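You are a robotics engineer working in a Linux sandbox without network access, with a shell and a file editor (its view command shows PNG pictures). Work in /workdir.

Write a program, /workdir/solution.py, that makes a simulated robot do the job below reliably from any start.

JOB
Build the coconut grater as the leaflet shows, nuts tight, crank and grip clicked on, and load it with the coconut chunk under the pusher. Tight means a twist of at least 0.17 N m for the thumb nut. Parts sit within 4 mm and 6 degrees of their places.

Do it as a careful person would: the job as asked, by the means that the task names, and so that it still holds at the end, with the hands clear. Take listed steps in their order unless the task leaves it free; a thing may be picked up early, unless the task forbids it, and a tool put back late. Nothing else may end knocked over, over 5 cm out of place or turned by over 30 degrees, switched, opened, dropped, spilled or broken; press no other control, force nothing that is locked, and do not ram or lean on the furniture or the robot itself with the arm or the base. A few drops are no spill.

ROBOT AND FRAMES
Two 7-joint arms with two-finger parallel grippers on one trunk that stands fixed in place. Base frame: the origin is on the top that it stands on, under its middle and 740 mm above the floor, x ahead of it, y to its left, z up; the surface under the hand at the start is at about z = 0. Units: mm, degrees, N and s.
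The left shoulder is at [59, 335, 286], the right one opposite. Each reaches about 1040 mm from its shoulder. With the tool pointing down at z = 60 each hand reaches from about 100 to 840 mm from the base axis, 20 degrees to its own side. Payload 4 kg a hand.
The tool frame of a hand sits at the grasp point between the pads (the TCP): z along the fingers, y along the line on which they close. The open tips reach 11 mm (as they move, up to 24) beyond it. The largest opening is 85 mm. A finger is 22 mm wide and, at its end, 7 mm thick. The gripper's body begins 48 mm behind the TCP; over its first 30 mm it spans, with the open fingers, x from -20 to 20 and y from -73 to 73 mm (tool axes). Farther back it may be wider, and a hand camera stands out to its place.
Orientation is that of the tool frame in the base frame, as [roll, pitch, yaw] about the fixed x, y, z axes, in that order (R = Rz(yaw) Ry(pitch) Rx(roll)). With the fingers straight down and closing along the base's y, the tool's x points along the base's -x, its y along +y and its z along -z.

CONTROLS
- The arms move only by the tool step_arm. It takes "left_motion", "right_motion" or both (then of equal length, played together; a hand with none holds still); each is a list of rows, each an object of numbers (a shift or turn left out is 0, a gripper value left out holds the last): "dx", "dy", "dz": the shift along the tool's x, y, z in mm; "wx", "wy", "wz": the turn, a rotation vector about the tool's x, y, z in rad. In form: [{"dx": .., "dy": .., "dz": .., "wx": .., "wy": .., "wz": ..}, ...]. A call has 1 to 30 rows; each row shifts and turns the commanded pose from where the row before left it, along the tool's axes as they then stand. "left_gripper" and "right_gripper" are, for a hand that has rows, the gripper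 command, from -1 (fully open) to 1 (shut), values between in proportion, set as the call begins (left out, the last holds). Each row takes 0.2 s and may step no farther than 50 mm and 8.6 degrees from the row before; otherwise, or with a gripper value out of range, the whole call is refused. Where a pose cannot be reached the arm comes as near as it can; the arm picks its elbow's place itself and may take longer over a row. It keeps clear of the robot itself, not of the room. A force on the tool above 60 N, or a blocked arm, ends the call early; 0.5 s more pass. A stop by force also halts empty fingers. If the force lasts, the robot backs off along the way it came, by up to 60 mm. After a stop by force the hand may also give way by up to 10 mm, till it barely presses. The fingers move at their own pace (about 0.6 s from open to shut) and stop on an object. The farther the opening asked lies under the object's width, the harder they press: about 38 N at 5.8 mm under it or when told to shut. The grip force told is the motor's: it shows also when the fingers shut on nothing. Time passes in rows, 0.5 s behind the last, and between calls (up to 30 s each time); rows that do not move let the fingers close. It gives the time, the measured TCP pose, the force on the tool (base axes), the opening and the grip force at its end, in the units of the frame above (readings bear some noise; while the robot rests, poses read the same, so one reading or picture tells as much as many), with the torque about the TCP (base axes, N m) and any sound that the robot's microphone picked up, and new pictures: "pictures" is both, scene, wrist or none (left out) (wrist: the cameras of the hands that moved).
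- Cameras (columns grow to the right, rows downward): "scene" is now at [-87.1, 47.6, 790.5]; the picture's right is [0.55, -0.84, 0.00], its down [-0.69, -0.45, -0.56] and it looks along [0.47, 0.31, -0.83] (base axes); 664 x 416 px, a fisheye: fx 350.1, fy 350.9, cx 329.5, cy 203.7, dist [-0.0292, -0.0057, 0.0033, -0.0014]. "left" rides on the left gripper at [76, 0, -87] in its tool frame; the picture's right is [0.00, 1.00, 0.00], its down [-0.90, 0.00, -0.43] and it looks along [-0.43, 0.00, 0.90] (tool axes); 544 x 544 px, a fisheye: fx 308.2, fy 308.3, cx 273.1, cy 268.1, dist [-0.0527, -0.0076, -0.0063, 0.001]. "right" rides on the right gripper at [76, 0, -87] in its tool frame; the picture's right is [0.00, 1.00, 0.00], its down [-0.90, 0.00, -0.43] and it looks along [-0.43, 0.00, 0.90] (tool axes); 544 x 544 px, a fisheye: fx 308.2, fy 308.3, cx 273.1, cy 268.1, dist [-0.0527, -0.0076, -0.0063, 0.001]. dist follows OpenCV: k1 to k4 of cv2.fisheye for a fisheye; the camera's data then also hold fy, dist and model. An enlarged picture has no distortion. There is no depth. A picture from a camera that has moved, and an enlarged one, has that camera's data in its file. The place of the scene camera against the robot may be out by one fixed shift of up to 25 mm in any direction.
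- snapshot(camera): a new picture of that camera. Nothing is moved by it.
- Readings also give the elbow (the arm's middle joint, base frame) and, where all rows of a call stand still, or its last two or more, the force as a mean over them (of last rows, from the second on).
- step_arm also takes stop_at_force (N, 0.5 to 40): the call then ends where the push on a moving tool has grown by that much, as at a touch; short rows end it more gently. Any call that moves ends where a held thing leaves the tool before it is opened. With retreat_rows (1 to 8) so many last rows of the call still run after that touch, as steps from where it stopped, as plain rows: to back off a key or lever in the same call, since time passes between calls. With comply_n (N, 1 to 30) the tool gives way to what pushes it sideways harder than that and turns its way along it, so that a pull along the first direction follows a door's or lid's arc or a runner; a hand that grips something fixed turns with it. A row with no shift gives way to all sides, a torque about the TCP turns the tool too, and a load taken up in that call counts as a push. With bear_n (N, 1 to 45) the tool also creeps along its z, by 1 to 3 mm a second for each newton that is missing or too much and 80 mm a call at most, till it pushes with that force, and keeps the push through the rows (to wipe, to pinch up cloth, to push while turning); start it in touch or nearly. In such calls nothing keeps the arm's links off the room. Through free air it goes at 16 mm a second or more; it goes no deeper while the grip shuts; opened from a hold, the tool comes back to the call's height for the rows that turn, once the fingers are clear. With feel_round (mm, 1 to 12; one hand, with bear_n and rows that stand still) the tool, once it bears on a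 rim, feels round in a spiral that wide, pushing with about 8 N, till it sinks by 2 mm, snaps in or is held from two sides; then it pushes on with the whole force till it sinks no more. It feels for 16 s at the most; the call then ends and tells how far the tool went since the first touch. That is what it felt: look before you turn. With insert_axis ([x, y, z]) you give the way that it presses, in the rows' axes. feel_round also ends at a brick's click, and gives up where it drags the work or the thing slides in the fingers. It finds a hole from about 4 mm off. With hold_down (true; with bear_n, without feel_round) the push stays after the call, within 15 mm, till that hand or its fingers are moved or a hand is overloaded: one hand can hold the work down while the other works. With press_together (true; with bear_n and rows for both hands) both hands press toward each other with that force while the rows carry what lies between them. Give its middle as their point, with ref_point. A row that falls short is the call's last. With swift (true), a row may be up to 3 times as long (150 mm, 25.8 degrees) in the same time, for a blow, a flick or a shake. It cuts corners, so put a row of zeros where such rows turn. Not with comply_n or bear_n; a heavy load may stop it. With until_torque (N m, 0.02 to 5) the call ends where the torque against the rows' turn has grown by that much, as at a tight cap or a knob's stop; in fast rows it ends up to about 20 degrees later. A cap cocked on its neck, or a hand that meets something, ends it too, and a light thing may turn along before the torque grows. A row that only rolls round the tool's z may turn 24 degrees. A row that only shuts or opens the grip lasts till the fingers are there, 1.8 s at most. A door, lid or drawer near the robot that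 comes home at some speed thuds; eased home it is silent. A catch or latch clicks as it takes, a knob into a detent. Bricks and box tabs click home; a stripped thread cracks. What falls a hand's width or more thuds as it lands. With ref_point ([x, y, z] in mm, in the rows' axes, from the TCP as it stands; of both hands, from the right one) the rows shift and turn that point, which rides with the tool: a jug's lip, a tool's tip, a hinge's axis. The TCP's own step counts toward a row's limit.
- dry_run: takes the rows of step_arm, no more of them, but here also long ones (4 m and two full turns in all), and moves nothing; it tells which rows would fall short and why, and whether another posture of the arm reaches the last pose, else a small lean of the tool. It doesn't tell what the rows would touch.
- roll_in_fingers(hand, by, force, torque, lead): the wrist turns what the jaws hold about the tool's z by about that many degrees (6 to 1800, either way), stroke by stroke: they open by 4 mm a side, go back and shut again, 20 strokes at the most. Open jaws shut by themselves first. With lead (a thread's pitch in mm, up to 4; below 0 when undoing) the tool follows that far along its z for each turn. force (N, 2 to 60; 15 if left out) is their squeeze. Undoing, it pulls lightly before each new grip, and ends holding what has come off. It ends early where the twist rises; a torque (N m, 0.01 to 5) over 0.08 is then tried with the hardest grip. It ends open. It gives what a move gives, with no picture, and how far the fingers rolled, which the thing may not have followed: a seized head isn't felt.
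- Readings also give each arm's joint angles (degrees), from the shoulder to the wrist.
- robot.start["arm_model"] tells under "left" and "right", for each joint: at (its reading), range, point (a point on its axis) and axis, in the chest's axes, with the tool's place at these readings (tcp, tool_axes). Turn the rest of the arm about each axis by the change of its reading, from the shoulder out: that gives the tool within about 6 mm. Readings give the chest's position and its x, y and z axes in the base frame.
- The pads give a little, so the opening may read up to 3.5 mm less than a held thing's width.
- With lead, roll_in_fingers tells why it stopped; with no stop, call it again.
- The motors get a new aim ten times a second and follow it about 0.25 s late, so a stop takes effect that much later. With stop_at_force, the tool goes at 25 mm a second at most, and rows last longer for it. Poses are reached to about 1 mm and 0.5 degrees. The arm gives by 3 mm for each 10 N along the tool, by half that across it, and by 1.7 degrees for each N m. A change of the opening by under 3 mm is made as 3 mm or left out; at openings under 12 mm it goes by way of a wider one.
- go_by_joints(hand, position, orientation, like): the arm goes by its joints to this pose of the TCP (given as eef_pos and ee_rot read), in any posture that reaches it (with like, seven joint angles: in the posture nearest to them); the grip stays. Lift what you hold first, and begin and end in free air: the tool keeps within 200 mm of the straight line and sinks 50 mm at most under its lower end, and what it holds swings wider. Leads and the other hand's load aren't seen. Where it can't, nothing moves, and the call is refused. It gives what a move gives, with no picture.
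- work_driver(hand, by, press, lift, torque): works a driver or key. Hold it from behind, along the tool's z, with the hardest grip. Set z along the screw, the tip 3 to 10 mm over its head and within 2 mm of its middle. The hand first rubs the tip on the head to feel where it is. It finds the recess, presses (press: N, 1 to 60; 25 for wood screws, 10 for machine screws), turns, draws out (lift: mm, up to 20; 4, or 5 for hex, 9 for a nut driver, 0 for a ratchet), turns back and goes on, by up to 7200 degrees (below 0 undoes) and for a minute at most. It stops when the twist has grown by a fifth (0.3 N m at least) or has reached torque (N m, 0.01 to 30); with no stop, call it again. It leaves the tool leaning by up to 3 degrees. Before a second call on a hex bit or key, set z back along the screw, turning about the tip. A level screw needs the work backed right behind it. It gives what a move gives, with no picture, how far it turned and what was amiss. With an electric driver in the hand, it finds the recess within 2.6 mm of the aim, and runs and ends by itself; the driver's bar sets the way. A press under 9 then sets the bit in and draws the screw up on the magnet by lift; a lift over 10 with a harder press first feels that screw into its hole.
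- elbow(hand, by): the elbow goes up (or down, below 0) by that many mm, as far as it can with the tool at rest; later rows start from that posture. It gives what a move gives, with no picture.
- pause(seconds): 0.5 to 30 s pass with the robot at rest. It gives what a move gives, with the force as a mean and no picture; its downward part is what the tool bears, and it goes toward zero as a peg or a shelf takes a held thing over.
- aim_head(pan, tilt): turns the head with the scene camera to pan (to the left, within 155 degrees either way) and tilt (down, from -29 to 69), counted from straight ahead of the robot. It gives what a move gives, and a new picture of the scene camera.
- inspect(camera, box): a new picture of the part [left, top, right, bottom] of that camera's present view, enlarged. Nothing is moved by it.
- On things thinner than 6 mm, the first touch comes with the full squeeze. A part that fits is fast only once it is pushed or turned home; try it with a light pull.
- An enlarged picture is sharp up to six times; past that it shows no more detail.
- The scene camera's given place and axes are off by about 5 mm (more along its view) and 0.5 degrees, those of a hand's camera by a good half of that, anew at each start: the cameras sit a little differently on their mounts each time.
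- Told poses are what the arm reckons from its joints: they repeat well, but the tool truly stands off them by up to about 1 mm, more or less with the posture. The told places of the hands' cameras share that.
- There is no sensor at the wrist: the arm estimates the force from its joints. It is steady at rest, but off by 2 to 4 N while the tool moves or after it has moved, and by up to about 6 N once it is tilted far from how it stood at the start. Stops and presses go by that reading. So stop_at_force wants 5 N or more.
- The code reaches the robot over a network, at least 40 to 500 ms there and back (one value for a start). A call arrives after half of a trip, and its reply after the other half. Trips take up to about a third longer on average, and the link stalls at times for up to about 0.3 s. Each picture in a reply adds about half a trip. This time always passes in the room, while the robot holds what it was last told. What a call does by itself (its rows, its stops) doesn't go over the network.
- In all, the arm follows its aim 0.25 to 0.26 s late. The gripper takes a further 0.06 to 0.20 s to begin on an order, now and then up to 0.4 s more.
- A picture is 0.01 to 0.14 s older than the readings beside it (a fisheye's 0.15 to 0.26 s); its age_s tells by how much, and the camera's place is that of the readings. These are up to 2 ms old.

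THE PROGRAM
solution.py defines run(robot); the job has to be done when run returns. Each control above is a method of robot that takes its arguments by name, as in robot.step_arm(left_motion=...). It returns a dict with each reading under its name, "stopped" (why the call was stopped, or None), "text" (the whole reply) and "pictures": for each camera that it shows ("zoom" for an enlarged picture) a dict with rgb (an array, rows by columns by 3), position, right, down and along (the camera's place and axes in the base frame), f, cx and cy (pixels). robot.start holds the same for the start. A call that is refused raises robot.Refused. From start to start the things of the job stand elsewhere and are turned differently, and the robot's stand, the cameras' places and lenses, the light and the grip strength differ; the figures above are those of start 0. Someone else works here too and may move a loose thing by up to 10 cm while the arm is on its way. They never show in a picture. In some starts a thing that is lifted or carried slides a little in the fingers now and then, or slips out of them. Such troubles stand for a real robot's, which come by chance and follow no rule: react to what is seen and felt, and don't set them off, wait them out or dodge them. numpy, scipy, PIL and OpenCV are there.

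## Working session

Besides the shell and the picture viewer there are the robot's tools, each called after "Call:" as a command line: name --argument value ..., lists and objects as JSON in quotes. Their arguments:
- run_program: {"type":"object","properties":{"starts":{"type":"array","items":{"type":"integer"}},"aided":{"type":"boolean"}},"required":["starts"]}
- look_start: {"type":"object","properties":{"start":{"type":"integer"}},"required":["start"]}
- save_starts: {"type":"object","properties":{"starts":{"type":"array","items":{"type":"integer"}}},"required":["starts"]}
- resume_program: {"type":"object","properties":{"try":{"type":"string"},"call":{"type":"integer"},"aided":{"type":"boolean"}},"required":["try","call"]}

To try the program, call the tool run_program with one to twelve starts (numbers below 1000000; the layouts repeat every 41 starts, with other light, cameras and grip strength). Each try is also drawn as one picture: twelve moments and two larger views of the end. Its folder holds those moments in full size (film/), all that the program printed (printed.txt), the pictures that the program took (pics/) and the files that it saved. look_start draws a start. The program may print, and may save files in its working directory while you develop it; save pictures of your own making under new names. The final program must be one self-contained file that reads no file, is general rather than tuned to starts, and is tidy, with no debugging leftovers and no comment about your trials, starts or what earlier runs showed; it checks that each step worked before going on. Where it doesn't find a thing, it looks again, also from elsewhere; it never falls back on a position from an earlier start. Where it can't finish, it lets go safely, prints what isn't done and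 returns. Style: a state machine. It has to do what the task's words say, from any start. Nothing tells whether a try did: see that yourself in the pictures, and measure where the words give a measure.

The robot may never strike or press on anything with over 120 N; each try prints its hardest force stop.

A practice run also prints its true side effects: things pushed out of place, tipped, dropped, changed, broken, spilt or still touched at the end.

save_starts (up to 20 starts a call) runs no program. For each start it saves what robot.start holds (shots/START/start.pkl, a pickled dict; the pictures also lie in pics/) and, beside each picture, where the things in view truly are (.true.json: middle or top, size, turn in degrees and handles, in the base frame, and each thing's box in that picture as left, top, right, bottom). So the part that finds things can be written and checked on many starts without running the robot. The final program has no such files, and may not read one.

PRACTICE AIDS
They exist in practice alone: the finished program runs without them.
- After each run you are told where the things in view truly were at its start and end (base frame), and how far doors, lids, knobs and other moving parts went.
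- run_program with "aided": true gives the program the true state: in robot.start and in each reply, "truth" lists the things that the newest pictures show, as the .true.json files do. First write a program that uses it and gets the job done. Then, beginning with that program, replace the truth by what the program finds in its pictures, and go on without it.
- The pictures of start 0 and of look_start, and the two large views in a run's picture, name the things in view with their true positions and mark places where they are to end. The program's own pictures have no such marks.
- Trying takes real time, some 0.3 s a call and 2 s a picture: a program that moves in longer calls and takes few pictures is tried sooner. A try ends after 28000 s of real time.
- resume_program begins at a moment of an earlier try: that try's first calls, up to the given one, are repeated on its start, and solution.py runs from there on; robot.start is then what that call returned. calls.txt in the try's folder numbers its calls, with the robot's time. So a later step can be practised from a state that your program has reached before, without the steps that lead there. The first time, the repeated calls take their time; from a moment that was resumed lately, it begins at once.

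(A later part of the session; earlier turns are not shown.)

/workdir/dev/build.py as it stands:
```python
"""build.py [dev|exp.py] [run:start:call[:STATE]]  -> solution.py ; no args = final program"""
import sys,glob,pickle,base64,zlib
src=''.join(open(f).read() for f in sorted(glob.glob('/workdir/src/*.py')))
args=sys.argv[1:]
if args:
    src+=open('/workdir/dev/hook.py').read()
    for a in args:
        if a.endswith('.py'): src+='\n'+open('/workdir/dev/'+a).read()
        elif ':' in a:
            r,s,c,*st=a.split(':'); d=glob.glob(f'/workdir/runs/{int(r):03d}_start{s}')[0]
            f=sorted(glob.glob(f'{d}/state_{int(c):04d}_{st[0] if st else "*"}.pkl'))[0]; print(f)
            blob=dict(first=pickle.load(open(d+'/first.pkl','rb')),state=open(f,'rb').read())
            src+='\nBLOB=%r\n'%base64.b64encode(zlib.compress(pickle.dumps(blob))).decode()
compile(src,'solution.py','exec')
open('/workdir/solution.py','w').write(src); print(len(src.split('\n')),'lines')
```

Call:
run_program --starts '[492,493,495,498,500,504,505,510,513,515,525,528]' --aided true

```text
start 492: the program ran to its end; ended at 1610 s after 748 calls; force stops 0; side effects: none; picture: runs/075_start492/film.png
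truly, at the start (base frame, mm): green grater base middle [435.0, 199.0, 23.0], turned -91.0 degrees; white catch bowl middle [437.0, 444.0, 21.0], turned -155.0 degrees; square post middle [529.0, 353.0, 51.0], turned 112.0 degrees; lock pin middle [160.0, 156.0, 9.0], turned 180.0 degrees; drum cradle middle [295.0, 297.0, 35.0], turned 20.0 degrees; grater drum middle [388.0, -48.0, 46.0], turned 17.0 degrees; feed hood middle [261.0, 448.0, 39.0], turned 123.0 degrees; coconut chunk middle [531.0, 202.0, 12.0], turned -72.0 degrees; wooden pusher middle [465.0, 2.0, 35.0], turned 171.0 degrees; thumb nut middle [304.0, -87.0, 12.0], turned -47.0 degrees; thumb nut middle [367.0, 57.0, 12.0], turned -145.0 degrees; grater crank middle [289.0, 26.0, 11.0], turned 54.0 degrees; crank grip middle [188.0, -9.0, 11.0], turned 24.0 degrees; brass top nut middle [380.0, -170.0, 11.0], turned -90.0 degrees; rusty cone middle [450.0, -170.0, 26.0], turned -90.0 degrees; scrap tin middle [260.0, -205.0, 11.0], turned -90.0 degrees
truly, at the end (base frame, mm): green grater base middle [435.0, 199.0, 23.0], turned -91.0 degrees; white catch bowl middle [436.0, 232.0, 37.0], turned -159.0 degrees; square post middle [435.0, 159.0, 67.0], turned 89.0 degrees; lock pin middle [425.0, 159.0, 32.0], turned -91.0 degrees; drum cradle middle [435.0, 160.0, 136.0], turned -91.0 degrees; grater drum middle [435.0, 145.0, 151.0], turned -1.0 degrees; feed hood middle [435.0, 159.0, 190.0], turned -91.0 degrees; coconut chunk middle [434.0, 161.0, 187.0], turned -92.0 degrees; wooden pusher middle [433.0, 158.0, 234.0], turned 179.0 degrees; thumb nut middle [379.0, 160.0, 171.0], turned -157.0 degrees; thumb nut middle [491.0, 159.0, 171.0], turned -79.0 degrees; grater crank middle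 [433.0, 97.0, 118.0], turned 179.0 degrees; crank grip middle [431.0, 81.0, 83.0], turned -1.0 degrees
[267] lift: the left arm did not get through (stopped in row 8 (left hand): the held thing left the tool; the commanded pose is now the measured one)
[298] insert: the thumb nut stopped 8 mm short of its seat
[310] insert: the thumb nut stopped 9 mm short of its seat
[544] lift: the right arm did not get through (stopped in row 6 (right hand): the held thing left the tool; the commanded pose is now the measured one)
[747] The grater is built and loaded.
drops 0

start 493: the program ran to its end; ended at 1282 s after 644 calls; force stops 0; side effects: none; picture: runs/075_start493/film.png
truly, at the start (base frame, mm): green grater base middle [414.0, 63.0, 23.0], turned -166.0 degrees; white catch bowl middle [353.0, 243.0, 21.0], turned -175.0 degrees; square post middle [300.0, 346.0, 51.0], turned 13.0 degrees; lock pin middle [151.0, -42.0, 9.0], turned -177.0 degrees; drum cradle middle [181.0, 214.0, 35.0], turned 38.0 degrees; grater drum middle [355.0, -92.0, 46.0], turned -169.0 degrees; feed hood middle [245.0, 20.0, 39.0], turned -170.0 degrees; coconut chunk middle [250.0, 387.0, 12.0], turned 4.0 degrees; wooden pusher middle [123.0, -185.0, 35.0], turned -170.0 degrees; thumb nut middle [200.0, -121.0, 12.0], turned -80.0 degrees; thumb nut middle [471.0, -165.0, 12.0], turned -122.0 degrees; grater crank middle [384.0, -192.0, 11.0], turned -64.0 degrees; crank grip middle [456.0, 214.0, 11.0], turned 84.0 degrees; coconut grater leaflet middle [634.0, 130.0, 133.0], turned -90.0 degrees; rusty cone middle [400.0, -270.0, 26.0], turned -90.0 degrees; brass top nut middle [330.0, -270.0, 11.0], turned -90.0 degrees
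truly, at the end (base frame, mm): green grater base middle [414.0, 63.0, 23.0], turned -166.0 degrees; white catch bowl middle [446.0, 70.0, 37.0], turned -130.0 degrees; square post middle [375.0, 54.0, 67.0], turned -166.0 degrees; lock pin middle [373.0, 63.0, 32.0], turned 6.0 degrees; drum cradle middle [376.0, 53.0, 136.0], turned -166.0 degrees; grater drum middle [363.0, 50.0, 151.0], turned 104.0 degrees; feed hood middle [375.0, 54.0, 190.0], turned -166.0 degrees; coconut chunk middle [375.0, 56.0, 187.0], turned 17.0 degrees; wooden pusher middle [373.0, 55.0, 234.0], turned -166.0 degrees; thumb nut middle [362.0, 108.0, 171.0], turned -104.0 degrees; thumb nut middle [389.0, -1.0, 171.0], turned -74.0 degrees; grater crank middle [316.0, 38.0, 117.0], turned 26.0 degrees; crank grip middle [301.0, 34.0, 82.0], turned 105.0 degrees
[138] lift: the right arm did not get through (stopped in row 7 (right hand): the held thing left the tool; the commanded pose is now the measured one)
[190] insert: the drum cradle stopped 17 mm short of its seat
[643] The grater is built and loaded.
drops 0

start 495: the program ran to its end; ended at 1254 s after 635 calls; force stops 0; side effects: none; picture: runs/075_start495/film.png
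truly, at the start (base frame, mm): green grater base middle [420.0, 145.0, 23.0], turned -90.0 degrees; white catch bowl middle [493.0, 361.0, 21.0], turned -124.0 degrees; square post middle [298.0, 88.0, 51.0], turned -118.0 degrees; lock pin middle [106.0, 143.0, 9.0], turned -3.0 degrees; drum cradle middle [311.0, 272.0, 35.0], turned -175.0 degrees; grater drum middle [534.0, 248.0, 46.0], turned 112.0 degrees; feed hood middle [189.0, 371.0, 39.0], turned 55.0 degrees; coconut chunk middle [512.0, 84.0, 12.0], turned 102.0 degrees; wooden pusher middle [107.0, 63.0, 35.0], turned 68.0 degrees; thumb nut middle [292.0, 33.0, 12.0], turned 71.0 degrees; thumb nut middle [393.0, -141.0, 12.0], turned 166.0 degrees; grater crank middle [516.0, -9.0, 11.0], turned 177.0 degrees; crank grip middle [271.0, 160.0, 11.0], turned 88.0 degrees; brass top nut middle [380.0, -220.0, 11.0], turned -90.0 degrees; rusty cone middle [450.0, -220.0, 26.0], turned -90.0 degrees; coconut grater leaflet middle [684.0, 180.0, 133.0], turned -90.0 degrees
truly, at the end (base frame, mm): green grater base middle [420.0, 145.0, 23.0], turned -90.0 degrees; white catch bowl middle [420.0, 180.0, 37.0], turned -93.0 degrees; square post middle [420.0, 105.0, 67.0], turned -90.0 degrees; lock pin middle [411.0, 105.0, 32.0], turned -89.0 degrees; drum cradle middle [421.0, 106.0, 136.0], turned -90.0 degrees; grater drum middle [420.0, 94.0, 150.0], turned 180.0 degrees; feed hood middle [420.0, 106.0, 190.0], turned -90.0 degrees; coconut chunk middle [420.0, 106.0, 187.0], turned 89.0 degrees; wooden pusher middle [422.0, 107.0, 234.0], turned -90.0 degrees; thumb nut middle [477.0, 106.0, 171.0], turned 6.0 degrees; thumb nut middle [365.0, 106.0, 171.0], turned -178.0 degrees; grater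 crank middle [419.0, 46.0, 117.0], turned 178.0 degrees; crank grip middle [418.0, 30.0, 82.0], turned 0.0 degrees
[634] The grater is built and loaded.
drops 0

start 498: the program ran to its end; ended at 1447 s after 644 calls; force stops 0; side effects: none; picture: runs/075_start498/film.png
truly, at the start (base frame, mm): green grater base middle [482.0, 176.0, 23.0], turned -87.0 degrees; white catch bowl middle [434.0, 438.0, 21.0], turned -84.0 degrees; square post middle [322.0, 195.0, 51.0], turned 164.0 degrees; lock pin middle [240.0, 60.0, 9.0], turned 45.0 degrees; drum cradle middle [413.0, 336.0, 35.0], turned -86.0 degrees; grater drum middle [533.0, -13.0, 46.0], turned -34.0 degrees; feed hood middle [192.0, 428.0, 39.0], turned 64.0 degrees; coconut chunk middle [381.0, 31.0, 12.0], turned -48.0 degrees; wooden pusher middle [315.0, 85.0, 35.0], turned 164.0 degrees; thumb nut middle [179.0, 188.0, 12.0], turned 164.0 degrees; thumb nut middle [237.0, -80.0, 12.0], turned 52.0 degrees; grater crank middle [456.0, -69.0, 11.0], turned -99.0 degrees; crank grip middle [379.0, -104.0, 11.0], turned -162.0 degrees; brass top nut middle [380.0, -220.0, 11.0], turned -90.0 degrees; rusty cone middle [450.0, -220.0, 26.0], turned -90.0 degrees; coconut grater leaflet middle [684.0, 180.0, 133.0], turned -90.0 degrees
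truly, at the end (base frame, mm): green grater base middle [482.0, 176.0, 23.0], turned -87.0 degrees; white catch bowl middle [481.0, 208.0, 37.0], turned -21.0 degrees; square post middle [485.0, 136.0, 67.0], turned -87.0 degrees; lock pin middle [475.0, 135.0, 32.0], turned -87.0 degrees; drum cradle middle [485.0, 136.0, 136.0], turned -87.0 degrees; grater drum middle [486.0, 122.0, 151.0], turned -177.0 degrees; feed hood middle [484.0, 135.0, 190.0], turned -87.0 degrees; wooden pusher middle [483.0, 135.0, 234.0], turned -177.0 degrees; thumb nut middle [429.0, 134.0, 171.0], turned 63.0 degrees; thumb nut middle [541.0, 139.0, 171.0], turned 175.0 degrees; grater crank middle [488.0, 74.0, 117.0], turned 128.0 degrees; crank grip middle [489.0, 58.0, 82.0], turned 2.0 degrees
[213] grasp: the feed hood is not where it was
[643] The grater is built and loaded.
drops 0

start 500: the program ran to its end; ended at 1701 s after 789 calls; force stops 0; side effects: none; picture: runs/075_start500/film.png
truly, at the start (base frame, mm): green grater base middle [420.0, 145.0, 23.0], turned -90.0 degrees; white catch bowl middle [469.0, 405.0, 21.0], turned -120.0 degrees; square post middle [462.0, -20.0, 51.0], turned -162.0 degrees; lock pin middle [533.0, 126.0, 9.0], turned 145.0 degrees; drum cradle middle [107.0, 108.0, 35.0], turned -31.0 degrees; grater drum middle [258.0, 169.0, 46.0], turned 100.0 degrees; feed hood middle [264.0, 398.0, 39.0], turned -48.0 degrees; coconut chunk middle [248.0, -90.0, 12.0], turned -131.0 degrees; wooden pusher middle [342.0, -12.0, 35.0], turned -44.0 degrees; thumb nut middle [129.0, -20.0, 12.0], turned -110.0 degrees; thumb nut middle [304.0, 260.0, 12.0], turned -108.0 degrees; grater crank middle [448.0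, -96.0, 11.0], turned -21.0 degrees; crank grip middle [181.0, -87.0, 11.0], turned 120.0 degrees; rusty cone middle [450.0, -220.0, 26.0], turned -90.0 degrees; brass top nut middle [380.0, -220.0, 11.0], turned -90.0 degrees; coconut grater leaflet middle [677.0, 160.0, 133.0], turned -90.0 degrees
truly, at the end (base frame, mm): green grater base middle [420.0, 145.0, 23.0], turned -90.0 degrees; white catch bowl middle [421.0, 177.0, 37.0], turned -95.0 degrees; square post middle [420.0, 105.0, 67.0], turned -89.0 degrees; lock pin middle [411.0, 105.0, 32.0], turned -89.0 degrees; drum cradle middle [420.0, 106.0, 136.0], turned -89.0 degrees; grater drum middle [420.0, 94.0, 151.0], turned 0.0 degrees; feed hood middle [420.0, 105.0, 190.0], turned -89.0 degrees; coconut chunk middle [422.0, 105.0, 188.0], turned -88.0 degrees; wooden pusher middle [421.0, 104.0, 234.0], turned 1.0 degrees; thumb nut middle [476.0, 107.0, 171.0], turned 10.0 degrees; thumb nut middle [364.0, 105.0, 171.0], turned -135.0 degrees; grater crank middle [422.0, 46.0, 117.0], turned 37.0 degrees; crank grip middle [422.0, 31.0, 82.0], turned -155.0 degrees
[357] lift: the right arm did not get through (stopped in row 8 (right hand): the held thing left the tool; the commanded pose is now the measured one)
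[374] lift: the left arm did not get through (stopped in row 4 (left hand): the held thing left the tool; the commanded pose is now the measured one)
[413] lift: the right arm did not get through (stopped in row 5 (right hand): the held thing left the tool; the commanded pose is now the measured one)
[456] grasp: the thumb nut is not between the fingers
[788] The grater is built and loaded.
drops 0

start 504: the program ran to its end; ended at 1562 s after 689 calls; force stops 0; side effects: none; picture: runs/075_start504/film.png
truly, at the start (base frame, mm): green grater base middle [427.0, 108.0, 23.0], turned -91.0 degrees; white catch bowl middle [455.0, 369.0, 21.0], turned -97.0 degrees; square post middle [167.0, 254.0, 51.0], turned 115.0 degrees; lock pin middle [237.0, 237.0, 9.0], turned 58.0 degrees; drum cradle middle [400.0, 272.0, 35.0], turned -85.0 degrees; grater drum middle [230.0, 83.0, 46.0], turned 47.0 degrees; feed hood middle [313.0, 383.0, 39.0], turned -94.0 degrees; coconut chunk middle [286.0, 150.0, 12.0], turned -177.0 degrees; wooden pusher middle [544.0, 51.0, 35.0], turned -9.0 degrees; thumb nut middle [329.0, 58.0, 12.0], turned -63.0 degrees; thumb nut middle [125.0, 100.0, 12.0], turned -174.0 degrees; grater crank middle [426.0, -93.0, 11.0], turned 77.0 degrees; crank grip middle [305.0, -81.0, 11.0], turned -170.0 degrees; brass top nut middle [380.0, -220.0, 11.0], turned -90.0 degrees; rusty cone middle [450.0, -220.0, 26.0], turned -90.0 degrees; scrap tin middle [260.0, -255.0, 11.0], turned -90.0 degrees
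truly, at the end (base frame, mm): green grater base middle [427.0, 108.0, 23.0], turned -91.0 degrees; white catch bowl middle [429.0, 141.0, 37.0], turned -103.0 degrees; square post middle [427.0, 67.0, 67.0], turned 90.0 degrees; lock pin middle [418.0, 67.0, 32.0], turned -90.0 degrees; drum cradle middle [427.0, 67.0, 136.0], turned -90.0 degrees; grater drum middle [427.0, 53.0, 150.0], turned -1.0 degrees; feed hood middle [426.0, 66.0, 190.0], turned -90.0 degrees; coconut chunk middle [428.0, 66.0, 187.0], turned 178.0 degrees; wooden pusher middle [428.0, 65.0, 234.0], turned 0.0 degrees; thumb nut middle [371.0, 67.0, 171.0], turned -48.0 degrees; thumb nut middle [483.0, 67.0, 171.0], turned 136.0 degrees; grater crank middle [427.0, 5.0, 117.0], turned 90.0 degrees; crank grip middle [427.0, -11.0, 82.0], turned -1.0 degrees
[688] The grater is built and loaded.
drops 0

start 505: the program ran to its end; ended at 1493 s after 733 calls; force stops 0; side effects: none; picture: runs/075_start505/film.png
truly, at the start (base frame, mm): green grater base middle [446.0, 331.0, 23.0], turned -91.0 degrees; white catch bowl middle [415.0, 515.0, 21.0], turned -169.0 degrees; square post middle [526.0, 466.0, 51.0], turned 96.0 degrees; lock pin middle [361.0, 27.0, 9.0], turned -163.0 degrees; drum cradle middle [125.0, 470.0, 35.0], turned 28.0 degrees; grater drum middle [502.0, 116.0, 46.0], turned -81.0 degrees; feed hood middle [188.0, 277.0, 39.0], turned 137.0 degrees; coconut chunk middle [420.0, 177.0, 12.0], turned 54.0 degrees; wooden pusher middle [219.0, 93.0, 35.0], turned 175.0 degrees; thumb nut middle [145.0, 104.0, 12.0], turned -134.0 degrees; thumb nut middle [477.0, 195.0, 12.0], turned -132.0 degrees; grater crank middle [467.0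, 10.0, 11.0], turned 69.0 degrees; crank grip middle [546.0, 232.0, 11.0], turned -78.0 degrees; brass top nut middle [380.0, -70.0, 11.0], turned -90.0 degrees; rusty cone middle [450.0, -70.0, 26.0], turned -90.0 degrees; pimento mill middle [400.0, -180.0, 81.0], turned -90.0 degrees
truly, at the end (base frame, mm): green grater base middle [447.0, 332.0, 23.0], turned -91.0 degrees; white catch bowl middle [448.0, 363.0, 37.0], turned -171.0 degrees; square post middle [446.0, 292.0, 67.0], turned 89.0 degrees; lock pin middle [437.0, 292.0, 32.0], turned -89.0 degrees; drum cradle middle [447.0, 292.0, 136.0], turned -91.0 degrees; grater drum middle [446.0, 279.0, 151.0], turned -1.0 degrees; feed hood middle [446.0, 291.0, 190.0], turned -91.0 degrees; coconut chunk middle [445.0, 291.0, 187.0], turned 90.0 degrees; wooden pusher middle [448.0, 291.0, 234.0], turned -1.0 degrees; thumb nut middle [391.0, 293.0, 171.0], turned -120.0 degrees; thumb nut middle [503.0, 291.0, 171.0], turned 6.0 degrees; grater crank middle [449.0, 231.0, 117.0], turned 3.0 degrees; crank grip middle [452.0, 215.0, 82.0], turned -1.0 degrees
[732] The grater is built and loaded.
drops 0

start 510: the program ran to its end; ended at 1713 s after 830 calls; force stops 0; side effects: none; picture: runs/075_start510/film.png
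truly, at the start (base frame, mm): green grater base middle [377.0, 198.0, 23.0], turned -89.0 degrees; white catch bowl middle [441.0, 500.0, 21.0], turned 55.0 degrees; square post middle [502.0, 209.0, 51.0], turned 35.0 degrees; lock pin middle [250.0, 157.0, 9.0], turned -111.0 degrees; drum cradle middle [295.0, 354.0, 35.0], turned -87.0 degrees; grater drum middle [504.0, 74.0, 46.0], turned 100.0 degrees; feed hood middle [126.0, 200.0, 39.0], turned -4.0 degrees; coconut chunk middle [271.0, 423.0, 12.0], turned -12.0 degrees; wooden pusher middle [200.0, -49.0, 35.0], turned -148.0 degrees; thumb nut middle [301.0, -55.0, 12.0], turned -128.0 degrees; thumb nut middle [347.0, 19.0, 12.0], turned 12.0 degrees; grater crank middle [407.0, -34.0, 11.0], turned -109.0 degrees; crank grip middle [257.0, 85.0, 11.0], turned -93.0 degrees; rusty cone middle [450.0, -170.0, 26.0], turned -90.0 degrees; brass top nut middle [380.0, -170.0, 11.0], turned -90.0 degrees; scrap tin middle [260.0, -205.0, 11.0], turned -90.0 degrees
truly, at the end (base frame, mm): green grater base middle [377.0, 198.0, 23.0], turned -89.0 degrees; white catch bowl middle [377.0, 230.0, 37.0], turned 146.0 degrees; square post middle [378.0, 158.0, 67.0], turned 92.0 degrees; lock pin middle [368.0, 158.0, 32.0], turned -88.0 degrees; drum cradle middle [378.0, 158.0, 136.0], turned -88.0 degrees; grater drum middle [379.0, 144.0, 150.0], turned -179.0 degrees; feed hood middle [378.0, 158.0, 190.0], turned -88.0 degrees; coconut chunk middle [380.0, 160.0, 187.0], turned 2.0 degrees; wooden pusher middle [379.0, 157.0, 234.0], turned -88.0 degrees; thumb nut middle [434.0, 160.0, 171.0], turned -79.0 degrees; thumb nut middle [322.0, 156.0, 171.0], turned -2.0 degrees; grater crank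 middle [381.0, 96.0, 117.0], turned 7.0 degrees; crank grip middle [383.0, 80.0, 82.0], turned 1.0 degrees
[216] lift: the left arm did not get through (stopped in row 8 (left hand): the held thing left the tool; the commanded pose is now the measured one)
[231] grasp: the drum cradle or something beside it met the fingers
[328] grasp: the feed hood is not where it was
[829] The grater is built and loaded.
drops 0

start 513: the program ran to its end; ended at 1524 s after 678 calls; force stops 0; side effects: none; picture: runs/075_start513/film.png
truly, at the start (base frame, mm): green grater base middle [399.0, 103.0, 23.0], turned -98.0 degrees; white catch bowl middle [430.0, 305.0, 21.0], turned 60.0 degrees; square post middle [505.0, 83.0, 51.0], turned -86.0 degrees; lock pin middle [123.0, 51.0, 9.0], turned 96.0 degrees; drum cradle middle [286.0, 284.0, 35.0], turned -98.0 degrees; grater drum middle [148.0, 114.0, 46.0], turned -95.0 degrees; feed hood middle [125.0, 236.0, 39.0], turned -95.0 degrees; coconut chunk middle [153.0, 339.0, 12.0], turned -128.0 degrees; wooden pusher middle [255.0, -163.0, 35.0], turned -59.0 degrees; thumb nut middle [315.0, -157.0, 12.0], turned 12.0 degrees; thumb nut middle [313.0, -97.0, 12.0], turned -147.0 degrees; grater crank middle [273.0, 60.0, 11.0], turned 91.0 degrees; crank grip middle [383.0, -61.0, 11.0], turned 78.0 degrees; coconut grater leaflet middle [634.0, 130.0, 133.0], turned -90.0 degrees; rusty cone middle [400.0, -270.0, 26.0], turned -90.0 degrees; brass top nut middle [330.0, -270.0, 11.0], turned -90.0 degrees
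truly, at the end (base frame, mm): green grater base middle [399.0, 103.0, 23.0], turned -98.0 degrees; white catch bowl middle [404.0, 136.0, 37.0], turned 83.0 degrees; square post middle [394.0, 64.0, 67.0], turned -98.0 degrees; lock pin middle [384.0, 65.0, 32.0], turned -98.0 degrees; drum cradle middle [394.0, 64.0, 136.0], turned -98.0 degrees; grater drum middle [392.0, 51.0, 150.0], turned 170.0 degrees; feed hood middle [393.0, 63.0, 190.0], turned -98.0 degrees; coconut chunk middle [393.0, 63.0, 187.0], turned 171.0 degrees; wooden pusher middle [394.0, 62.0, 234.0], turned 172.0 degrees; thumb nut middle [338.0, 72.0, 171.0], turned -9.0 degrees; thumb nut middle [449.0, 56.0, 171.0], turned -97.0 degrees; grater crank middle [382.0, 4.0, 117.0], turned 167.0 degrees; crank grip middle [378.0, -11.0, 82.0], turned -9.0 degrees
[677] The grater is built and loaded.
drops 0

start 515: the program ran to its end; ended at 1667 s after 781 calls; force stops 0; side effects: none; picture: runs/075_start515/film.png
truly, at the start (base frame, mm): green grater base middle [443.0, 234.0, 23.0], turned -87.0 degrees; white catch bowl middle [468.0, 433.0, 21.0], turned -86.0 degrees; square post middle [494.0, 559.0, 51.0], turned -24.0 degrees; lock pin middle [428.0, -34.0, 9.0], turned 171.0 degrees; drum cradle middle [328.0, 409.0, 35.0], turned 98.0 degrees; grater drum middle [505.0, -33.0, 46.0], turned -36.0 degrees; feed hood middle [221.0, 503.0, 39.0], turned 103.0 degrees; coconut chunk middle [326.0, 192.0, 12.0], turned 75.0 degrees; wooden pusher middle [270.0, 311.0, 35.0], turned -108.0 degrees; thumb nut middle [322.0, 139.0, 12.0], turned -120.0 degrees; thumb nut middle [278.0, 256.0, 12.0], turned -81.0 degrees; grater crank middle [268.0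, -16.0, 11.0], turned -26.0 degrees; crank grip middle [345.0, 75.0, 11.0], turned -33.0 degrees; brass top nut middle [380.0, -120.0, 11.0], turned -90.0 degrees; rusty cone middle [450.0, -120.0, 26.0], turned -90.0 degrees; scrap tin middle [260.0, -155.0, 11.0], turned -90.0 degrees
truly, at the end (base frame, mm): green grater base middle [443.0, 234.0, 23.0], turned -87.0 degrees; white catch bowl middle [441.0, 266.0, 37.0], turned -53.0 degrees; square post middle [445.0, 195.0, 67.0], turned 93.0 degrees; lock pin middle [436.0, 194.0, 32.0], turned -86.0 degrees; drum cradle middle [445.0, 195.0, 136.0], turned -87.0 degrees; grater drum middle [446.0, 183.0, 150.0], turned -178.0 degrees; feed hood middle [445.0, 194.0, 190.0], turned -87.0 degrees; coconut chunk middle [444.0, 193.0, 187.0], turned 2.0 degrees; wooden pusher middle [446.0, 195.0, 234.0], turned 3.0 degrees; thumb nut middle [501.0, 198.0, 171.0], turned 14.0 degrees; thumb nut middle [389.0, 192.0, 171.0], turned 136.0 degrees; grater crank middle [448.0, 135.0, 117.0], turned 170.0 degrees; crank grip middle [448.0, 119.0, 82.0], turned 4.0 degrees
[221] lift: the left arm did not get through (stopped in row 6 (left hand): the held thing left the tool; the commanded pose is now the measured one)
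[504] lift: the right arm did not get through (stopped in row 6 (right hand): the held thing left the tool; the commanded pose is now the measured one)
[602] align: the right arm did not get through (stopped in row 5 (right hand): the held thing left the tool; the commanded pose is now the measured one)
[780] The grater is built and loaded.
drops 0

start 525: the program ran to its end; ended at 1385 s after 653 calls; force stops 0; side effects: none; picture: runs/075_start525/film.png
truly, at the start (base frame, mm): green grater base middle [370.0, 263.0, 23.0], turned 5.0 degrees; white catch bowl middle [483.0, 516.0, 21.0], turned -108.0 degrees; square post middle [379.0, 560.0, 51.0], turned 176.0 degrees; lock pin middle [223.0, 242.0, 9.0], turned 150.0 degrees; drum cradle middle [476.0, 383.0, 35.0], turned 85.0 degrees; grater drum middle [521.0, 262.0, 46.0], turned 159.0 degrees; feed hood middle [314.0, 436.0, 39.0], turned 83.0 degrees; coconut chunk middle [198.0, 497.0, 12.0], turned 162.0 degrees; wooden pusher middle [189.0, 54.0, 35.0], turned 173.0 degrees; thumb nut middle [252.0, 29.0, 12.0], turned 176.0 degrees; thumb nut middle [303.0, 46.0, 12.0], turned 73.0 degrees; grater crank middle [424.0, -3.0, 11.0], turned 174.0 degrees; crank grip middle [407.0, 140.0, 11.0], turned 152.0 degrees; brass top nut middle [380.0, -120.0, 11.0], turned -90.0 degrees; rusty cone middle [450.0, -120.0, 26.0], turned -90.0 degrees; scrap tin middle [260.0, -155.0, 11.0], turned -90.0 degrees
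truly, at the end (base frame, mm): green grater base middle [370.0, 263.0, 23.0], turned 5.0 degrees; white catch bowl middle [337.0, 260.0, 37.0], turned 17.0 degrees; square post middle [410.0, 267.0, 67.0], turned 5.0 degrees; lock pin middle [412.0, 258.0, 32.0], turned 5.0 degrees; drum cradle middle [410.0, 268.0, 136.0], turned 6.0 degrees; grater drum middle [423.0, 269.0, 151.0], turned 96.0 degrees; feed hood middle [410.0, 267.0, 190.0], turned 5.0 degrees; wooden pusher middle [410.0, 265.0, 234.0], turned -85.0 degrees; thumb nut middle [404.0, 323.0, 171.0], turned -48.0 degrees; thumb nut middle [416.0, 212.0, 171.0], turned 68.0 degrees; grater crank middle [471.0, 275.0, 118.0], turned 96.0 degrees; crank grip middle [487.0, 277.0, 83.0], turned 96.0 degrees
[215] lift: the left arm did not get through (stopped in row 7 (left hand): the held thing left the tool; the commanded pose is now the measured one)
[491] lift: the left arm did not get through (stopped in row 6 (left hand): the held thing left the tool; the commanded pose is now the measured one)
[652] The grater is built and loaded.
drops 0

start 528: the program ran to its end; ended at 1887 s after 838 calls; force stops 0; side effects: none; picture: runs/075_start528/film.png
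truly, at the start (base frame, mm): green grater base middle [415.0, 163.0, 23.0], turned 90.0 degrees; white catch bowl middle [507.0, 406.0, 21.0], turned 46.0 degrees; square post middle [332.0, 464.0, 51.0], turned 84.0 degrees; lock pin middle [229.0, 147.0, 9.0], turned 164.0 degrees; drum cradle middle [124.0, 142.0, 35.0], turned 94.0 degrees; grater drum middle [160.0, -13.0, 46.0], turned 96.0 degrees; feed hood middle [233.0, 326.0, 39.0], turned -63.0 degrees; coconut chunk middle [380.0, 406.0, 12.0], turned 130.0 degrees; wooden pusher middle [246.0, -20.0, 35.0], turned 28.0 degrees; thumb nut middle [367.0, 32.0, 12.0], turned -106.0 degrees; thumb nut middle [412.0, -61.0, 12.0], turned -32.0 degrees; grater crank middle [342.0, -132.0, 11.0], turned -119.0 degrees; crank grip middle [341.0, -41.0, 11.0], turned -96.0 degrees; rusty cone middle [450.0, -220.0, 26.0], turned -90.0 degrees; brass top nut middle [380.0, -220.0, 11.0], turned -90.0 degrees; coconut grater leaflet middle [684.0, 180.0, 133.0], turned -90.0 degrees
truly, at the end (base frame, mm): green grater base middle [415.0, 163.0, 23.0], turned 90.0 degrees; white catch bowl middle [414.0, 131.0, 37.0], turned 75.0 degrees; square post middle [415.0, 203.0, 67.0], turned -90.0 degrees; lock pin middle [424.0, 203.0, 32.0], turned 91.0 degrees; drum cradle middle [415.0, 203.0, 136.0], turned 91.0 degrees; grater drum middle [415.0, 217.0, 151.0], turned 180.0 degrees; feed hood middle [416.0, 203.0, 190.0], turned 90.0 degrees; coconut chunk middle [419.0, 201.0, 187.0], turned 90.0 degrees; wooden pusher middle [418.0, 204.0, 234.0], turned 90.0 degrees; thumb nut middle [359.0, 202.0, 171.0], turned -8.0 degrees; thumb nut middle [471.0, 203.0, 171.0], turned -77.0 degrees; grater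 crank middle [414.0, 265.0, 117.0], turned -171.0 degrees; crank grip middle [412.0, 281.0, 82.0], turned 1.0 degrees
[119] carry: the right arm was stopped on its way (stopped (right hand): the held thing left the tool; the commanded pose is now the measured one)
[165] lift: the right arm did not get through (stopped in row 6 (right hand): the held thing left the tool; the commanded pose is now the measured one)
[573] carry: the left arm was stopped on its way (stopped (left hand): the held thing left the tool; the commanded pose is now the measured one)
[837] The grater is built and loaded.
drops 0
```

```bash
cd /workdir && for d in runs/075*; do echo "== $d"; grep -E "CK see" $d/log.txt | tail -1 | sed -e 's/  */ /g' -e 's/.*CK see True [0-9.]* [0-9.]*/see/' -e 's/tilt.*|//' ; grep -E "CK  aim|CK end" $d/log.txt | sed -e 's/  */ /g' -e 's/.*CK aim \[[^]]*\]//' -e 's/.*CK end/end/' -e 's/pusher.*grip/grip/' -e 's/\[ /[/g' -e 's/ \]/]/g' | sed -n '1p;3,4p'; done
```

```text
== runs/075_start492
see [-1.4 -1.5 0.4]  hood [-0.5 0.5] y0 chunk [-1. -1.] y1 t5 grip -1.7
 tool [-1. 2.6] F [0. -1.] hood [-0.5 0.5] y0 chunk [-1. -1.] y1 t5 grip -1.8
 tool [2. 1.4] F [-1. 3.] hood [0.5 1.6] y0 chunk [-2. -0.] y-1 t1 grip -1.8
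end hood [-0.5 0.5] y0 chunk [-2. -1.] y-1 t3 grip -1.8
== runs/075_start493
see [-1.2 -0.5 1. ]  hood [-0.4 -0.9] y0 chunk [-1. 0.2] y1 t8 grip 1.1
 tool [-0.8 3.] F [-1. -1.] hood [0.6 -1.1] y0 chunk [-1.2 -0.7] y1 t8 grip 0.9
 tool [0.8 1.2] F [-2. 2.] hood [-0.4 -0.9] y0 chunk [-1.2 -0.7] y3 t0 grip 0.9
end hood [-0.4 -0.9] y0 chunk [-0.5 -1.9] y3 t3 grip 0.9
== runs/075_start495
see [ 0.7 -0.7 -0.9]  hood [-2.1 0.1] y-0 chunk [ 0. -0.] y-1 t1 grip -1.0
 tool [0.6 2.6] F [0. -0.] hood [-2.1 0.1] y-0 chunk [0. -0.] y-1 t1 grip -1.0
 tool [1. 1.] F [-1. 4.] hood [-2.1 0.1] y-0 chunk [0. -0.] y-1 t1 grip -1.0
end hood [-2.1 0.1] y-0 chunk [0. -0.] y-1 t1 grip -2.0
== runs/075_start498
see [ 0.1 -0.8 0.2]  hood [ 0.8 -0.1] y0 chunk [-1. 1.] y0 t8 grip 1.5
 tool [-0.4 2.1] F [-0. -1.] hood [0.8 -0.1] y0 chunk [-0.9 2.] y0 t2 grip 1.4
 tool [0.5 1.6] F [-2. 3.] hood [0.8 0.9] y0 chunk [-0.9 2.] y0 t1 grip 1.4
end hood [0.8 -0.1] y0 chunk [-0.9 2.] y0 t4 grip 1.4
== runs/075_start500
see [-0.1 4.4 1.6]  hood [-0.7 0.3] y1 chunk [0. 3.] y1 t10 grip 2.3
 tool [3.1 2.5] F [0. -1.] hood [-0.7 2.3] y1 chunk [-0. 4.] y1 t2 grip 2.3
 tool [-4. 1.9] F [3. 2.] hood [0.3 -1.7] y1 chunk [-1. 1.] y1 t2 grip 2.3
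end hood [-0.7 0.3] y1 chunk [0. 2.] y1 t3 grip 2.3
== runs/075_start504
see [ 0.1 2.5 -1.8]  hood [2. 0.3] y0 chunk [-0. 2.] y-1 t3 grip 1.3
 tool [2.3 1.9] F [-1. 0.] hood [2. 0.3] y0 chunk [1. 2.] y-1 t3 grip 1.0
 tool [-1.3 0.8] F [-1. 3.] hood [3.1 -1.7] y1 chunk [-0. 1.] y-2 t0 grip 1.0
end hood [2. -0.7] y1 chunk [-0. 2.] y-2 t3 grip 2.0
== runs/075_start505
see [ 0.4 -0.3 0.7]  hood [ 0.6 -0.2] y-0 chunk [ 0. -1.] y1 t6 grip 6.0
 tool [-0.5 1.5] F [-0. -1.] hood [0.6 -0.2] y-0 chunk [0. -2.] y1 t1 grip 6.0
 tool [-0. 1.1] F [-1. 4.] hood [0.6 -0.2] y-0 chunk [0. -2.] y1 t1 grip 6.0
end hood [0.6 -0.2] y-0 chunk [0. -1.] y1 t2 grip 7.0
== runs/075_start510
see [-1.1 3.6 0.2]  hood [-0.6 0.1] y2 chunk [-1.9 3. ] y-1 t3 grip 3.6
 tool [1.9 2.8] F [1. 0.] hood [-0.6 0.1] y1 chunk [-0.9 3.] y0 t3 grip 3.7
 tool [-4.4 1.4] F [1. 4.] hood [-0.7 -2.9] y1 chunk [-0.9 2.] y0 t0 grip 2.7
end hood [-0.6 0.1] y1 chunk [-1.9 2.] y0 t3 grip 3.7
== runs/075_start513
see [ 0.6 1.1 -0. ]  hood [-0.1 -0.3] y0 chunk [-0.1 1. ] y0 t3 grip -4.4
 tool [1.4 2.9] F [0. -1.] hood [-0.1 -0.3] y0 chunk [0.9 1.1] y0 t3 grip -4.3
 tool [-0.4 0.4] F [1. 1.] hood [-0.1 -0.3] y0 chunk [0.2 -1.] y-1 t1 grip -4.3
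end hood [-0.1 -0.3] y0 chunk [0. -0.] y-1 t1 grip -4.3
== runs/075_start515
see [ 1.2 -0.5 -1.3]  hood [-0.3 -0. ] y-0 chunk [ 0.9 -1.1] y-1 t2 grip -1.6
 tool [0.3 3.3] F [0. 0.] hood [-0.3 -0.] y-0 chunk [0.9 -1.1] y-1 t2 grip -1.5
 tool [1.1 0.7] F [-1. 1.] hood [-0.3 -0.] y-0 chunk [0.9 -1.1] y-1 t0 grip -1.5
end hood [-0.3 -0.] y-0 chunk [0.9 -1.1] y-1 t2 grip -1.5
== runs/075_start525
see [ 1. -1.5 -1.6]  hood [-0.2 0.3] y-0 chunk [ 1. -0.1] y-1 t4 grip 4.7
 tool [-1.6 2.8] F [0. -0.] hood [-0.2 0.3] y-0 chunk [1. -0.1] y-1 t4 grip 4.7
 tool [0.8 1.5] F [-1. 3.] hood [-0.1 1.3] y-0 chunk [1. -0.1] y-1 t1 grip 3.6
end hood [-0.2 0.3] y-0 chunk [1.1 0.9] y-2 t3 grip 3.6
== runs/075_start528
see [-2.1 -5.2 -0.2]  hood [-0.4 -0.5] y-0 chunk [-2. -4.] y0 t8 grip 2.9
 tool [-2.9 2.5] F [-1. -0.] hood [-0.4 -2.5] y0 chunk [-2. -4.] y0 t7 grip 2.2
 tool [4.8 1.3] F [-1. 2.] hood [-0.4 2.5] y0 chunk [-2. -3.] y0 t0 grip 3.2
end hood [-0.4 -0.5] y0 chunk [-2. -3.] y0 t4 grip 3.2
```

```bash
cd /workdir && diff -rq src src_v19; python3 dev/build.py && cp solution.py dev/solution_v19.py && md5sum solution.py
for s in 505 513 525 510; do echo "== $s"; grep -E "swing|locate grip|locate group|CLICK|TURN_CRANK|GO_TO_CRANK|RELEASE crank|CK see" runs/075_start$s/log.txt | tail -13 | sed -e 's/  */ /g' -E -e 's/( -?[0-9]+:[0-9]+)+//' | cut -c1-150; done
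```

```text
3225 lines
fa4efa2c90b817bc3125578257091b9c  solution.py
== 505
[667 1383s] locate group 0.68 d[-0.5 -0.2 -0. ] r[ 1. -0.9 0.3] #187
[674 1396s] locate group 0.71 d[0.3 0.3 0. ] r[-0.7 0.9 -0.6] #190
[674 1396s] locate group 0.74 d[-0.2 -0. 0.1] r[ 1. -0.9 0.5] #191
[674 1396s] locate group 0.85 d[-0.2 -0.4 0.1] r[-0.3 0. -0.3] #192
[677 1401s] CK see True 0.89 0.99 [ 0.1 -5.5 1.6] tilt 9 toolx [ 1. -0.] | hood [ 0.6 -0.2] y-0 chunk [ 0.1 -3. ] y2 t7 grip 5.0
[688 1421s] CK see True 0.92 0.94 [-0. -5.5 -2.6] tilt 9 toolx [ 1. -0.] | hood [ 0.6 -0.2] y-0 chunk [ 0.1 -4. ] y-3 t1 grip 6.0
[699 1440s] CK see True 0.91 0.99 [ 0.4 -0.3 0.7] tilt 0 toolx [ 1. -0.] | hood [ 0.6 -0.2] y-0 chunk [ 0. -1.] y1 t6 grip 6.0
[716 1469s] locate group 0.60 d[0.1 0.2 0. ] r[-0.7 0.6 -0.5] #199
[716 1469s] locate group 0.72 d[-0.4 -0.3 0.1] r[ 0.8 -0.8 0.3] #200
[716 1469s] locate group 0.88 d[ 0.2 -0.6 0.3] r[0.1 0. 0. ] #201
[730 1489s] locate group 0.71 d[0.3 0.3 0.1] r[-0.6 0.7 -0.3] #203
[730 1489s] locate group 0.75 d[-0.4 -0.6 0.1] r[ 0.6 -0.6 0.1] #204
[730 1489s] locate group 0.76 d[ 0. -0.5 0.1] r[-0. 0.5 -0. ] #205
== 513
[616 1401s] locate group 0.97 d[ 0. -0.1 0.1] r[-0.3 -0.1 -0.1] #183
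[619 1410s] locate group 0.66 d[ 0.1 -0.1 -0. ] r[0. 0.5 0.5] #185
[619 1410s] locate group 0.63 d[-0. -0.2 0. ] r[ 0. -0.1 -0.3] #186
[619 1410s] locate group 0.83 d[-0.1 -0.2 0.1] r[-0.4 0. -0.3] #187
[622 1416s] CK see True 0.90 0.88 [ 4.4 -5.8 0.7] tilt 9 toolx [-1. -0.] | hood [-0.1 -0.3] y0 chunk [ 4.8 -5.4] y0 t1 grip -3.3
[634 1439s] CK see True 0.88 0.98 [ 1.9 -0.4 -1.1] tilt 0 toolx [-1. 0.] | hood [-0.1 -0.3] y0 chunk [ 1.1 -0.8] y-2 t4 grip -5.4
[645 1461s] CK see True 0.88 0.99 [ 0.6 1.1 -0. ] tilt 1 toolx [-1. 0.] | hood [-0.1 -0.3] y0 chunk [-0.1 1. ] y0 t3 grip -4.4
[660 1489s] locate group 0.56 d[0. 0. 0.] r[0.2 0.1 0.2] #194
[660 1489s] locate group 0.58 d[ 0.1 -0. 0. ] r[ 0.3 -0.2 -0.2] #195
[660 1489s] locate group 0.81 d[0.1 1. 0.5] r[-0.2 0.1 -0. ] #196
[674 1513s] locate group 0.54 d[ 0.1 -0.1 -0. ] r[0. 0.1 0. ] #198
[674 1513s] locate group 0.54 d[-0.1 0.4 0.1] r[ 0.1 -0.1 1.1] #199
[674 1513s] locate group 0.64 d[0. 0.4 0.3] r[-0.2 0.1 -1. ] #200
== 525
[614 1320s] locate group 0.61 d[-0.1 0.1 -0. ] r[-0.6 -0.1 -0.2] #180
[614 1320s] locate group 0.64 d[ 0.1 0.1 -0.1] r[0.8 0.1 0.7] #181
[614 1320s] locate group 0.87 d[ 0.2 -0.5 0.2] r[ 0.2 0. -0.7] #182
[617 1328s] locate group 0.64 d[ 0.1 0. -0. ] r[-0.3 0. 0. ] #184
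[617 1328s] locate group 0.66 d[ 0.4 -0.1 -0. ] r[ 0.9 -0.1 0.9] #185
[617 1328s] locate group 0.79 d[ 0.1 -0.1 0.2] r[-0.4 0.2 -0.7] #186
[620 1334s] CK see True 0.85 1.00 [ 1. -1.5 -1.6] tilt 5 toolx [ 0. -1.] | hood [-0.2 0.3] y-0 chunk [ 1. -0.1] y-1 t4 grip 4.7
[636 1357s] locate group 0.72 d[-0. 0.2 -0. ] r[-0.5 -0.1 -0.4] #193
[636 1357s] locate group 0.76 d[ 0.1 -0. -0. ] r[0.7 0. 1.4] #194
[636 1357s] locate group 0.89 d[-0. -0.2 0.1] r[-0.1 -0.1 -0.6] #195
[650 1379s] locate group 0.60 d[-0.1 0.2 0. ] r[-0.3 -0.2 -0.5] #197
[650 1379s] locate group 0.63 d[-0.1 -0.1 0.1] r[0.5 0.1 1.1] #198
[650 1379s] locate group 0.65 d[-0. -0.2 0. ] r[-0. -0.1 -0.2] #199
== 510
[758 1593s] locate group 0.55 d[0. 0.2 0. ] r[-0.7 -0. 0.3] #226
[758 1593s] locate group 0.62 d[ 0.1 -0.2 0. ] r[ 0.2 0.2 -0.2] #227
[758 1593s] locate group 0.81 d[0. 0. 0.1] r[ 0.1 -0.2 0.4] #228
[762 1602s] CK see True 0.82 1.00 [-2.3 4.1 -1.7] tilt 5 toolx [1. 0.] | hood [-1.6 1.1] y-0 chunk [-1.9 3. ] y-2 t3 grip 1.7
[773 1622s] CK see True 0.86 0.98 [-1.8 2.9 -2.3] tilt 5 toolx [ 1. -0.] | hood [-1.6 0.1] y1 chunk [-1.9 3. ] y-2 t3 grip 2.7
[784 1642s] CK see True 0.82 0.99 [-1.7 3.2 -1.6] tilt 5 toolx [ 1. -0.] | hood [-0.6 0.1] y2 chunk [-1.9 3. ] y-2 t3 grip 3.7
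[796 1663s] CK see True 0.85 0.98 [-1.1 3.6 0.2] tilt 5 toolx [1. 0.] | hood [-0.6 0.1] y2 chunk [-1.9 3. ] y-1 t3 grip 3.6
[813 1686s] locate group 0.51 d[0.1 0.2 0. ] r[-0.7 0.3 0. ] #235
[813 1686s] locate group 0.61 d[ 0. 0. -0.] r[0.3 0.1 0.8] #236
[813 1686s] locate group 0.75 d[-0.4 -0.5 -0.1] r[ 0.3 -0.4 0.5] #237
[827 1708s] locate group 0.51 d[0. 0.2 0. ] r[-0.7 0.3 -0.2] #239
[827 1708s] locate group 0.52 d[ 0.3 -0.6 0. ] r[-0.1 -0.1 1.4] #240
[827 1708s] locate group 0.68 d[-0.3 -0.2 -0. ] r[ 0.6 -0.5 -0.1] #241
```

```bash
cd /workdir && for d in runs/075* runs/068*; do echo "$d $(grep -E '  swing' $d/log.txt | awk '{print $5}' | tail -4 | tr '\n' ' ') turns=$(grep -c 'TURN_CRANK' $d/log.txt) $(grep audit $d/log.txt | grep -oE '(cradle|crank|grip)\[[^]]*\]( y-?[0-9]+)?' | tr '\n' ' ')"; done; awk '/CLICK crank grip/,/APPROACH/' runs/075_start505/log.txt | sed -e 's/  */ /g' | cut -c1-170 | tail -22; sed -n 40,76p src/h_scene.py
```

```text
runs/075_start492 -9.0 -8.7 -0.5  turns=0 cradle[-1,1,0] y0 crank[2,0,1] y-90 grip[2,-2,2] y90 
runs/075_start493 -5.1 -3.5 -0.3  turns=0 cradle[-1,1,0] y0 crank[1,1,0] y-168 grip[0,1,1] y-89 
runs/075_start495 24.3 1.1 1.5 -0.3  turns=1 cradle[-1,1,0] y0 crank[-1,-1,0] y-92 grip[-1,-2,1] y90 
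runs/075_start498 -4.8 -5.3 1.0  turns=0 cradle[0,1,0] y0 crank[2,1,0] y-145 grip[2,1,1] y89 
runs/075_start500 -4.0 -4.2 1.4  turns=0 cradle[-1,0,0] y1 crank[-1,2,0] y127 grip[-2,2,1] y-65 
runs/075_start504 1.2 1.5 1.0  turns=0 cradle[1,1,0] y1 crank[3,2,0] y-179 grip[3,2,1] y90 
runs/075_start505 -5.0 -3.0 3.7  turns=0 cradle[0,1,0] y0 crank[1,4,0] y94 grip[1,7,1] y90 
runs/075_start510 0.7 0.1 0.9  turns=0 cradle[0,0,0] y1 crank[2,2,0] y96 grip[2,4,1] y90 
runs/075_start513 -6.9 -6.4 -0.8  turns=0 cradle[-1,0,0] y0 crank[0,-3,0] y-95 grip[0,-5,1] y89 
runs/075_start515 -7.0 -7.1 -6.0 -0.2  turns=0 cradle[-1,0,0] y0 crank[-1,0,0] y-103 grip[-1,-1,1] y91 
runs/075_start525 -4.8 -4.1 1.5  turns=0 cradle[0,1,0] y1 crank[1,3,1] y91 grip[2,4,2] y91 
runs/075_start528 108.1 1.8 0.7 0.8  turns=1 cradle[0,0,0] y1 crank[2,1,0] y99 grip[2,3,1] y-89 
runs/068_start287 86.3 -2.7 -2.7 0.1  turns=1 cradle[-1,1,0] y-1 crank[1,-1,1] y-93 grip[1,-2,2] y89 
runs/068_start291 49.7 0.2 0.2 0.7  turns=1 cradle[-2,1,0] y1 crank[-2,1,1] y83 grip[-2,2,2] y90 
runs/068_start294 6.1 7.2 0.8  turns=0 cradle[0,0,0] y0 crank[1,1,0] y95 grip[1,1,1] y89 
runs/068_start298 0.1 0.6 -0.2 0.1  turns=0 cradle[-1,1,0] y0 crank[-1,-1,0] y-94 grip[-1,-3,1] y92 
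runs/068_start301 13.9 -2.0 -1.7 -1.7  turns=0 cradle[0,1,0] y1 crank[0,1,1] y-90 grip[0,-1,2] y-89 
runs/068_start304 5.4 4.5 0.2  turns=0 cradle[-1,1,0] y0 crank[2,0,1] y-95 grip[1,0,2] y89 
runs/068_start307 49.1 0.1 -0.2 0.9  turns=1 cradle[-1,1,0] y0 crank[-1,0,1] y-88 grip[-1,-1,2] y90 
runs/068_start309 -10.5 -9.2 0.4  turns=0 cradle[0,-1,0] y-1 crank[1,-1,0] y-168 grip[1,-2,1] y-90 
runs/068_start312 -3.3 -3.4 -1.3  turns=0 cradle[-1,-1,0] y0 crank[1,0,1] y94 grip[1,1,2] y-90 
runs/068_start314 82.1 -1.2 -1.5 1.3  turns=1 cradle[-1,1,0] y0 crank[1,0,0] y143 grip[1,1,1] y89 
runs/068_start316 -4.9 -5.0 -6.0 0.2  turns=0 cradle[0,0,0] y0 crank[2,0,0] y-154 grip[2,0,1] y-90 
runs/068_start319 -1.6 -1.9 -0.1  turns=0 cradle[-1,1,0] y0 crank[-2,2,0] y98 grip[-2,2,1] y-90 
[634 1325s] CLICK crank grip 
[635 1326s] step right 4 {} [453.4, 215.6, 95.5] F [0.4, -9.1, -0.8] w 20.7 30.2 
[636 1328s] step right 4 {} [454.2, 216.1, 95.6] F [-0.8, -13.3, 0.0] w 21.3 29.6 
[637 1331s] step right 13 {} [454.5, 218.6, 95.3] F [0.7, -13.0, 0.0] w 21.3 29.9 ['heard: snap']
[638 1332s] step right 5 {} [452.0, 214.6, 95.9] F [2.0, 1.8, -2.6] w 20.7 29.8 
[639 1335s] step right 7 {'t_force': 35} [456.0, 214.0, 95.9] F [0.1, 1.0, -2.4] w 20.7 29.5 
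[640 1336s] step right 2 {} [455.8, 214.0, 95.9] F [0.4, 0.9, -2.8] w 20.7 30.0 
[640 1336s] RELEASE crank grip 
[647 1350s] step left 22 {'t_force': 25} [447.6, 350.9, 313.7] F [-0.4, 0.0, -1.0] w 61.3 0.0 
[647 1350s] VERIFY crank grip 
[648 1350s] locate group 0.46 d[-0. -0.2 -0. ] r[ 0.4 -0.2 0.3] #175
[648 1350s] locate group 0.69 d[-0.4 -0.6 0.1] r[ 0.9 -1.1 0.3] #176
[648 1350s] locate group 0.70 d[-0.1 0.2 0.3] r[-0.1 -0. 0.3] #177
[648 1350s] swing True 3.7 29:31 4:91 3:85 -3:21 -17:18 err[-1.1 -1.3 0.4] y10.0 t91 #178
[648 1350s] locate group 0.90 d[ 0. -0.2 0.4] r[-0.2 1. -0.6] #179
[648 1350s] locate grip 0.98 d[ 0.1 -0.3 0.5] r[-0.4 -0. 0.5] err[-0.7 -0.9 -0.5] y-2.0 t91 #180
[648 1350s] CHOOSE 
[648 1350s] APPROACH coconut chunk 
    mapped: bool = False
    unreached: bool = False
    doubtful: bool = False
    checked: bool = False
    fitted: bool = False
    moves: int = 0
    misses: int = 0
    tries: int = 0
    failures: list = field(default_factory=list)
    rivals: list = field(default_factory=list)

    @property
    def known(self):
        return not self.lost and (self.host is None or not self.fitted or self.host.known)

    @property
    def target(self):
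        return self.host.pose @ self.seat

    @property
    def ideal(self):
        return self.pose if self.host is None else self.host.ideal @ self.seat

    @property
    def inward(self):
        return self.host.pose[:3, :3] @ self.way

    @property
    def peg_middle(self):
        """In the host's frame."""
        return self.seat[:3, 3] - self.way * self.travel / 2

    @property
    def swung(self):
        """By how many degrees the part stands turned about its seat."""
        return heading((inverse(self.ideal) @ self.pose)[:3, 0])
```

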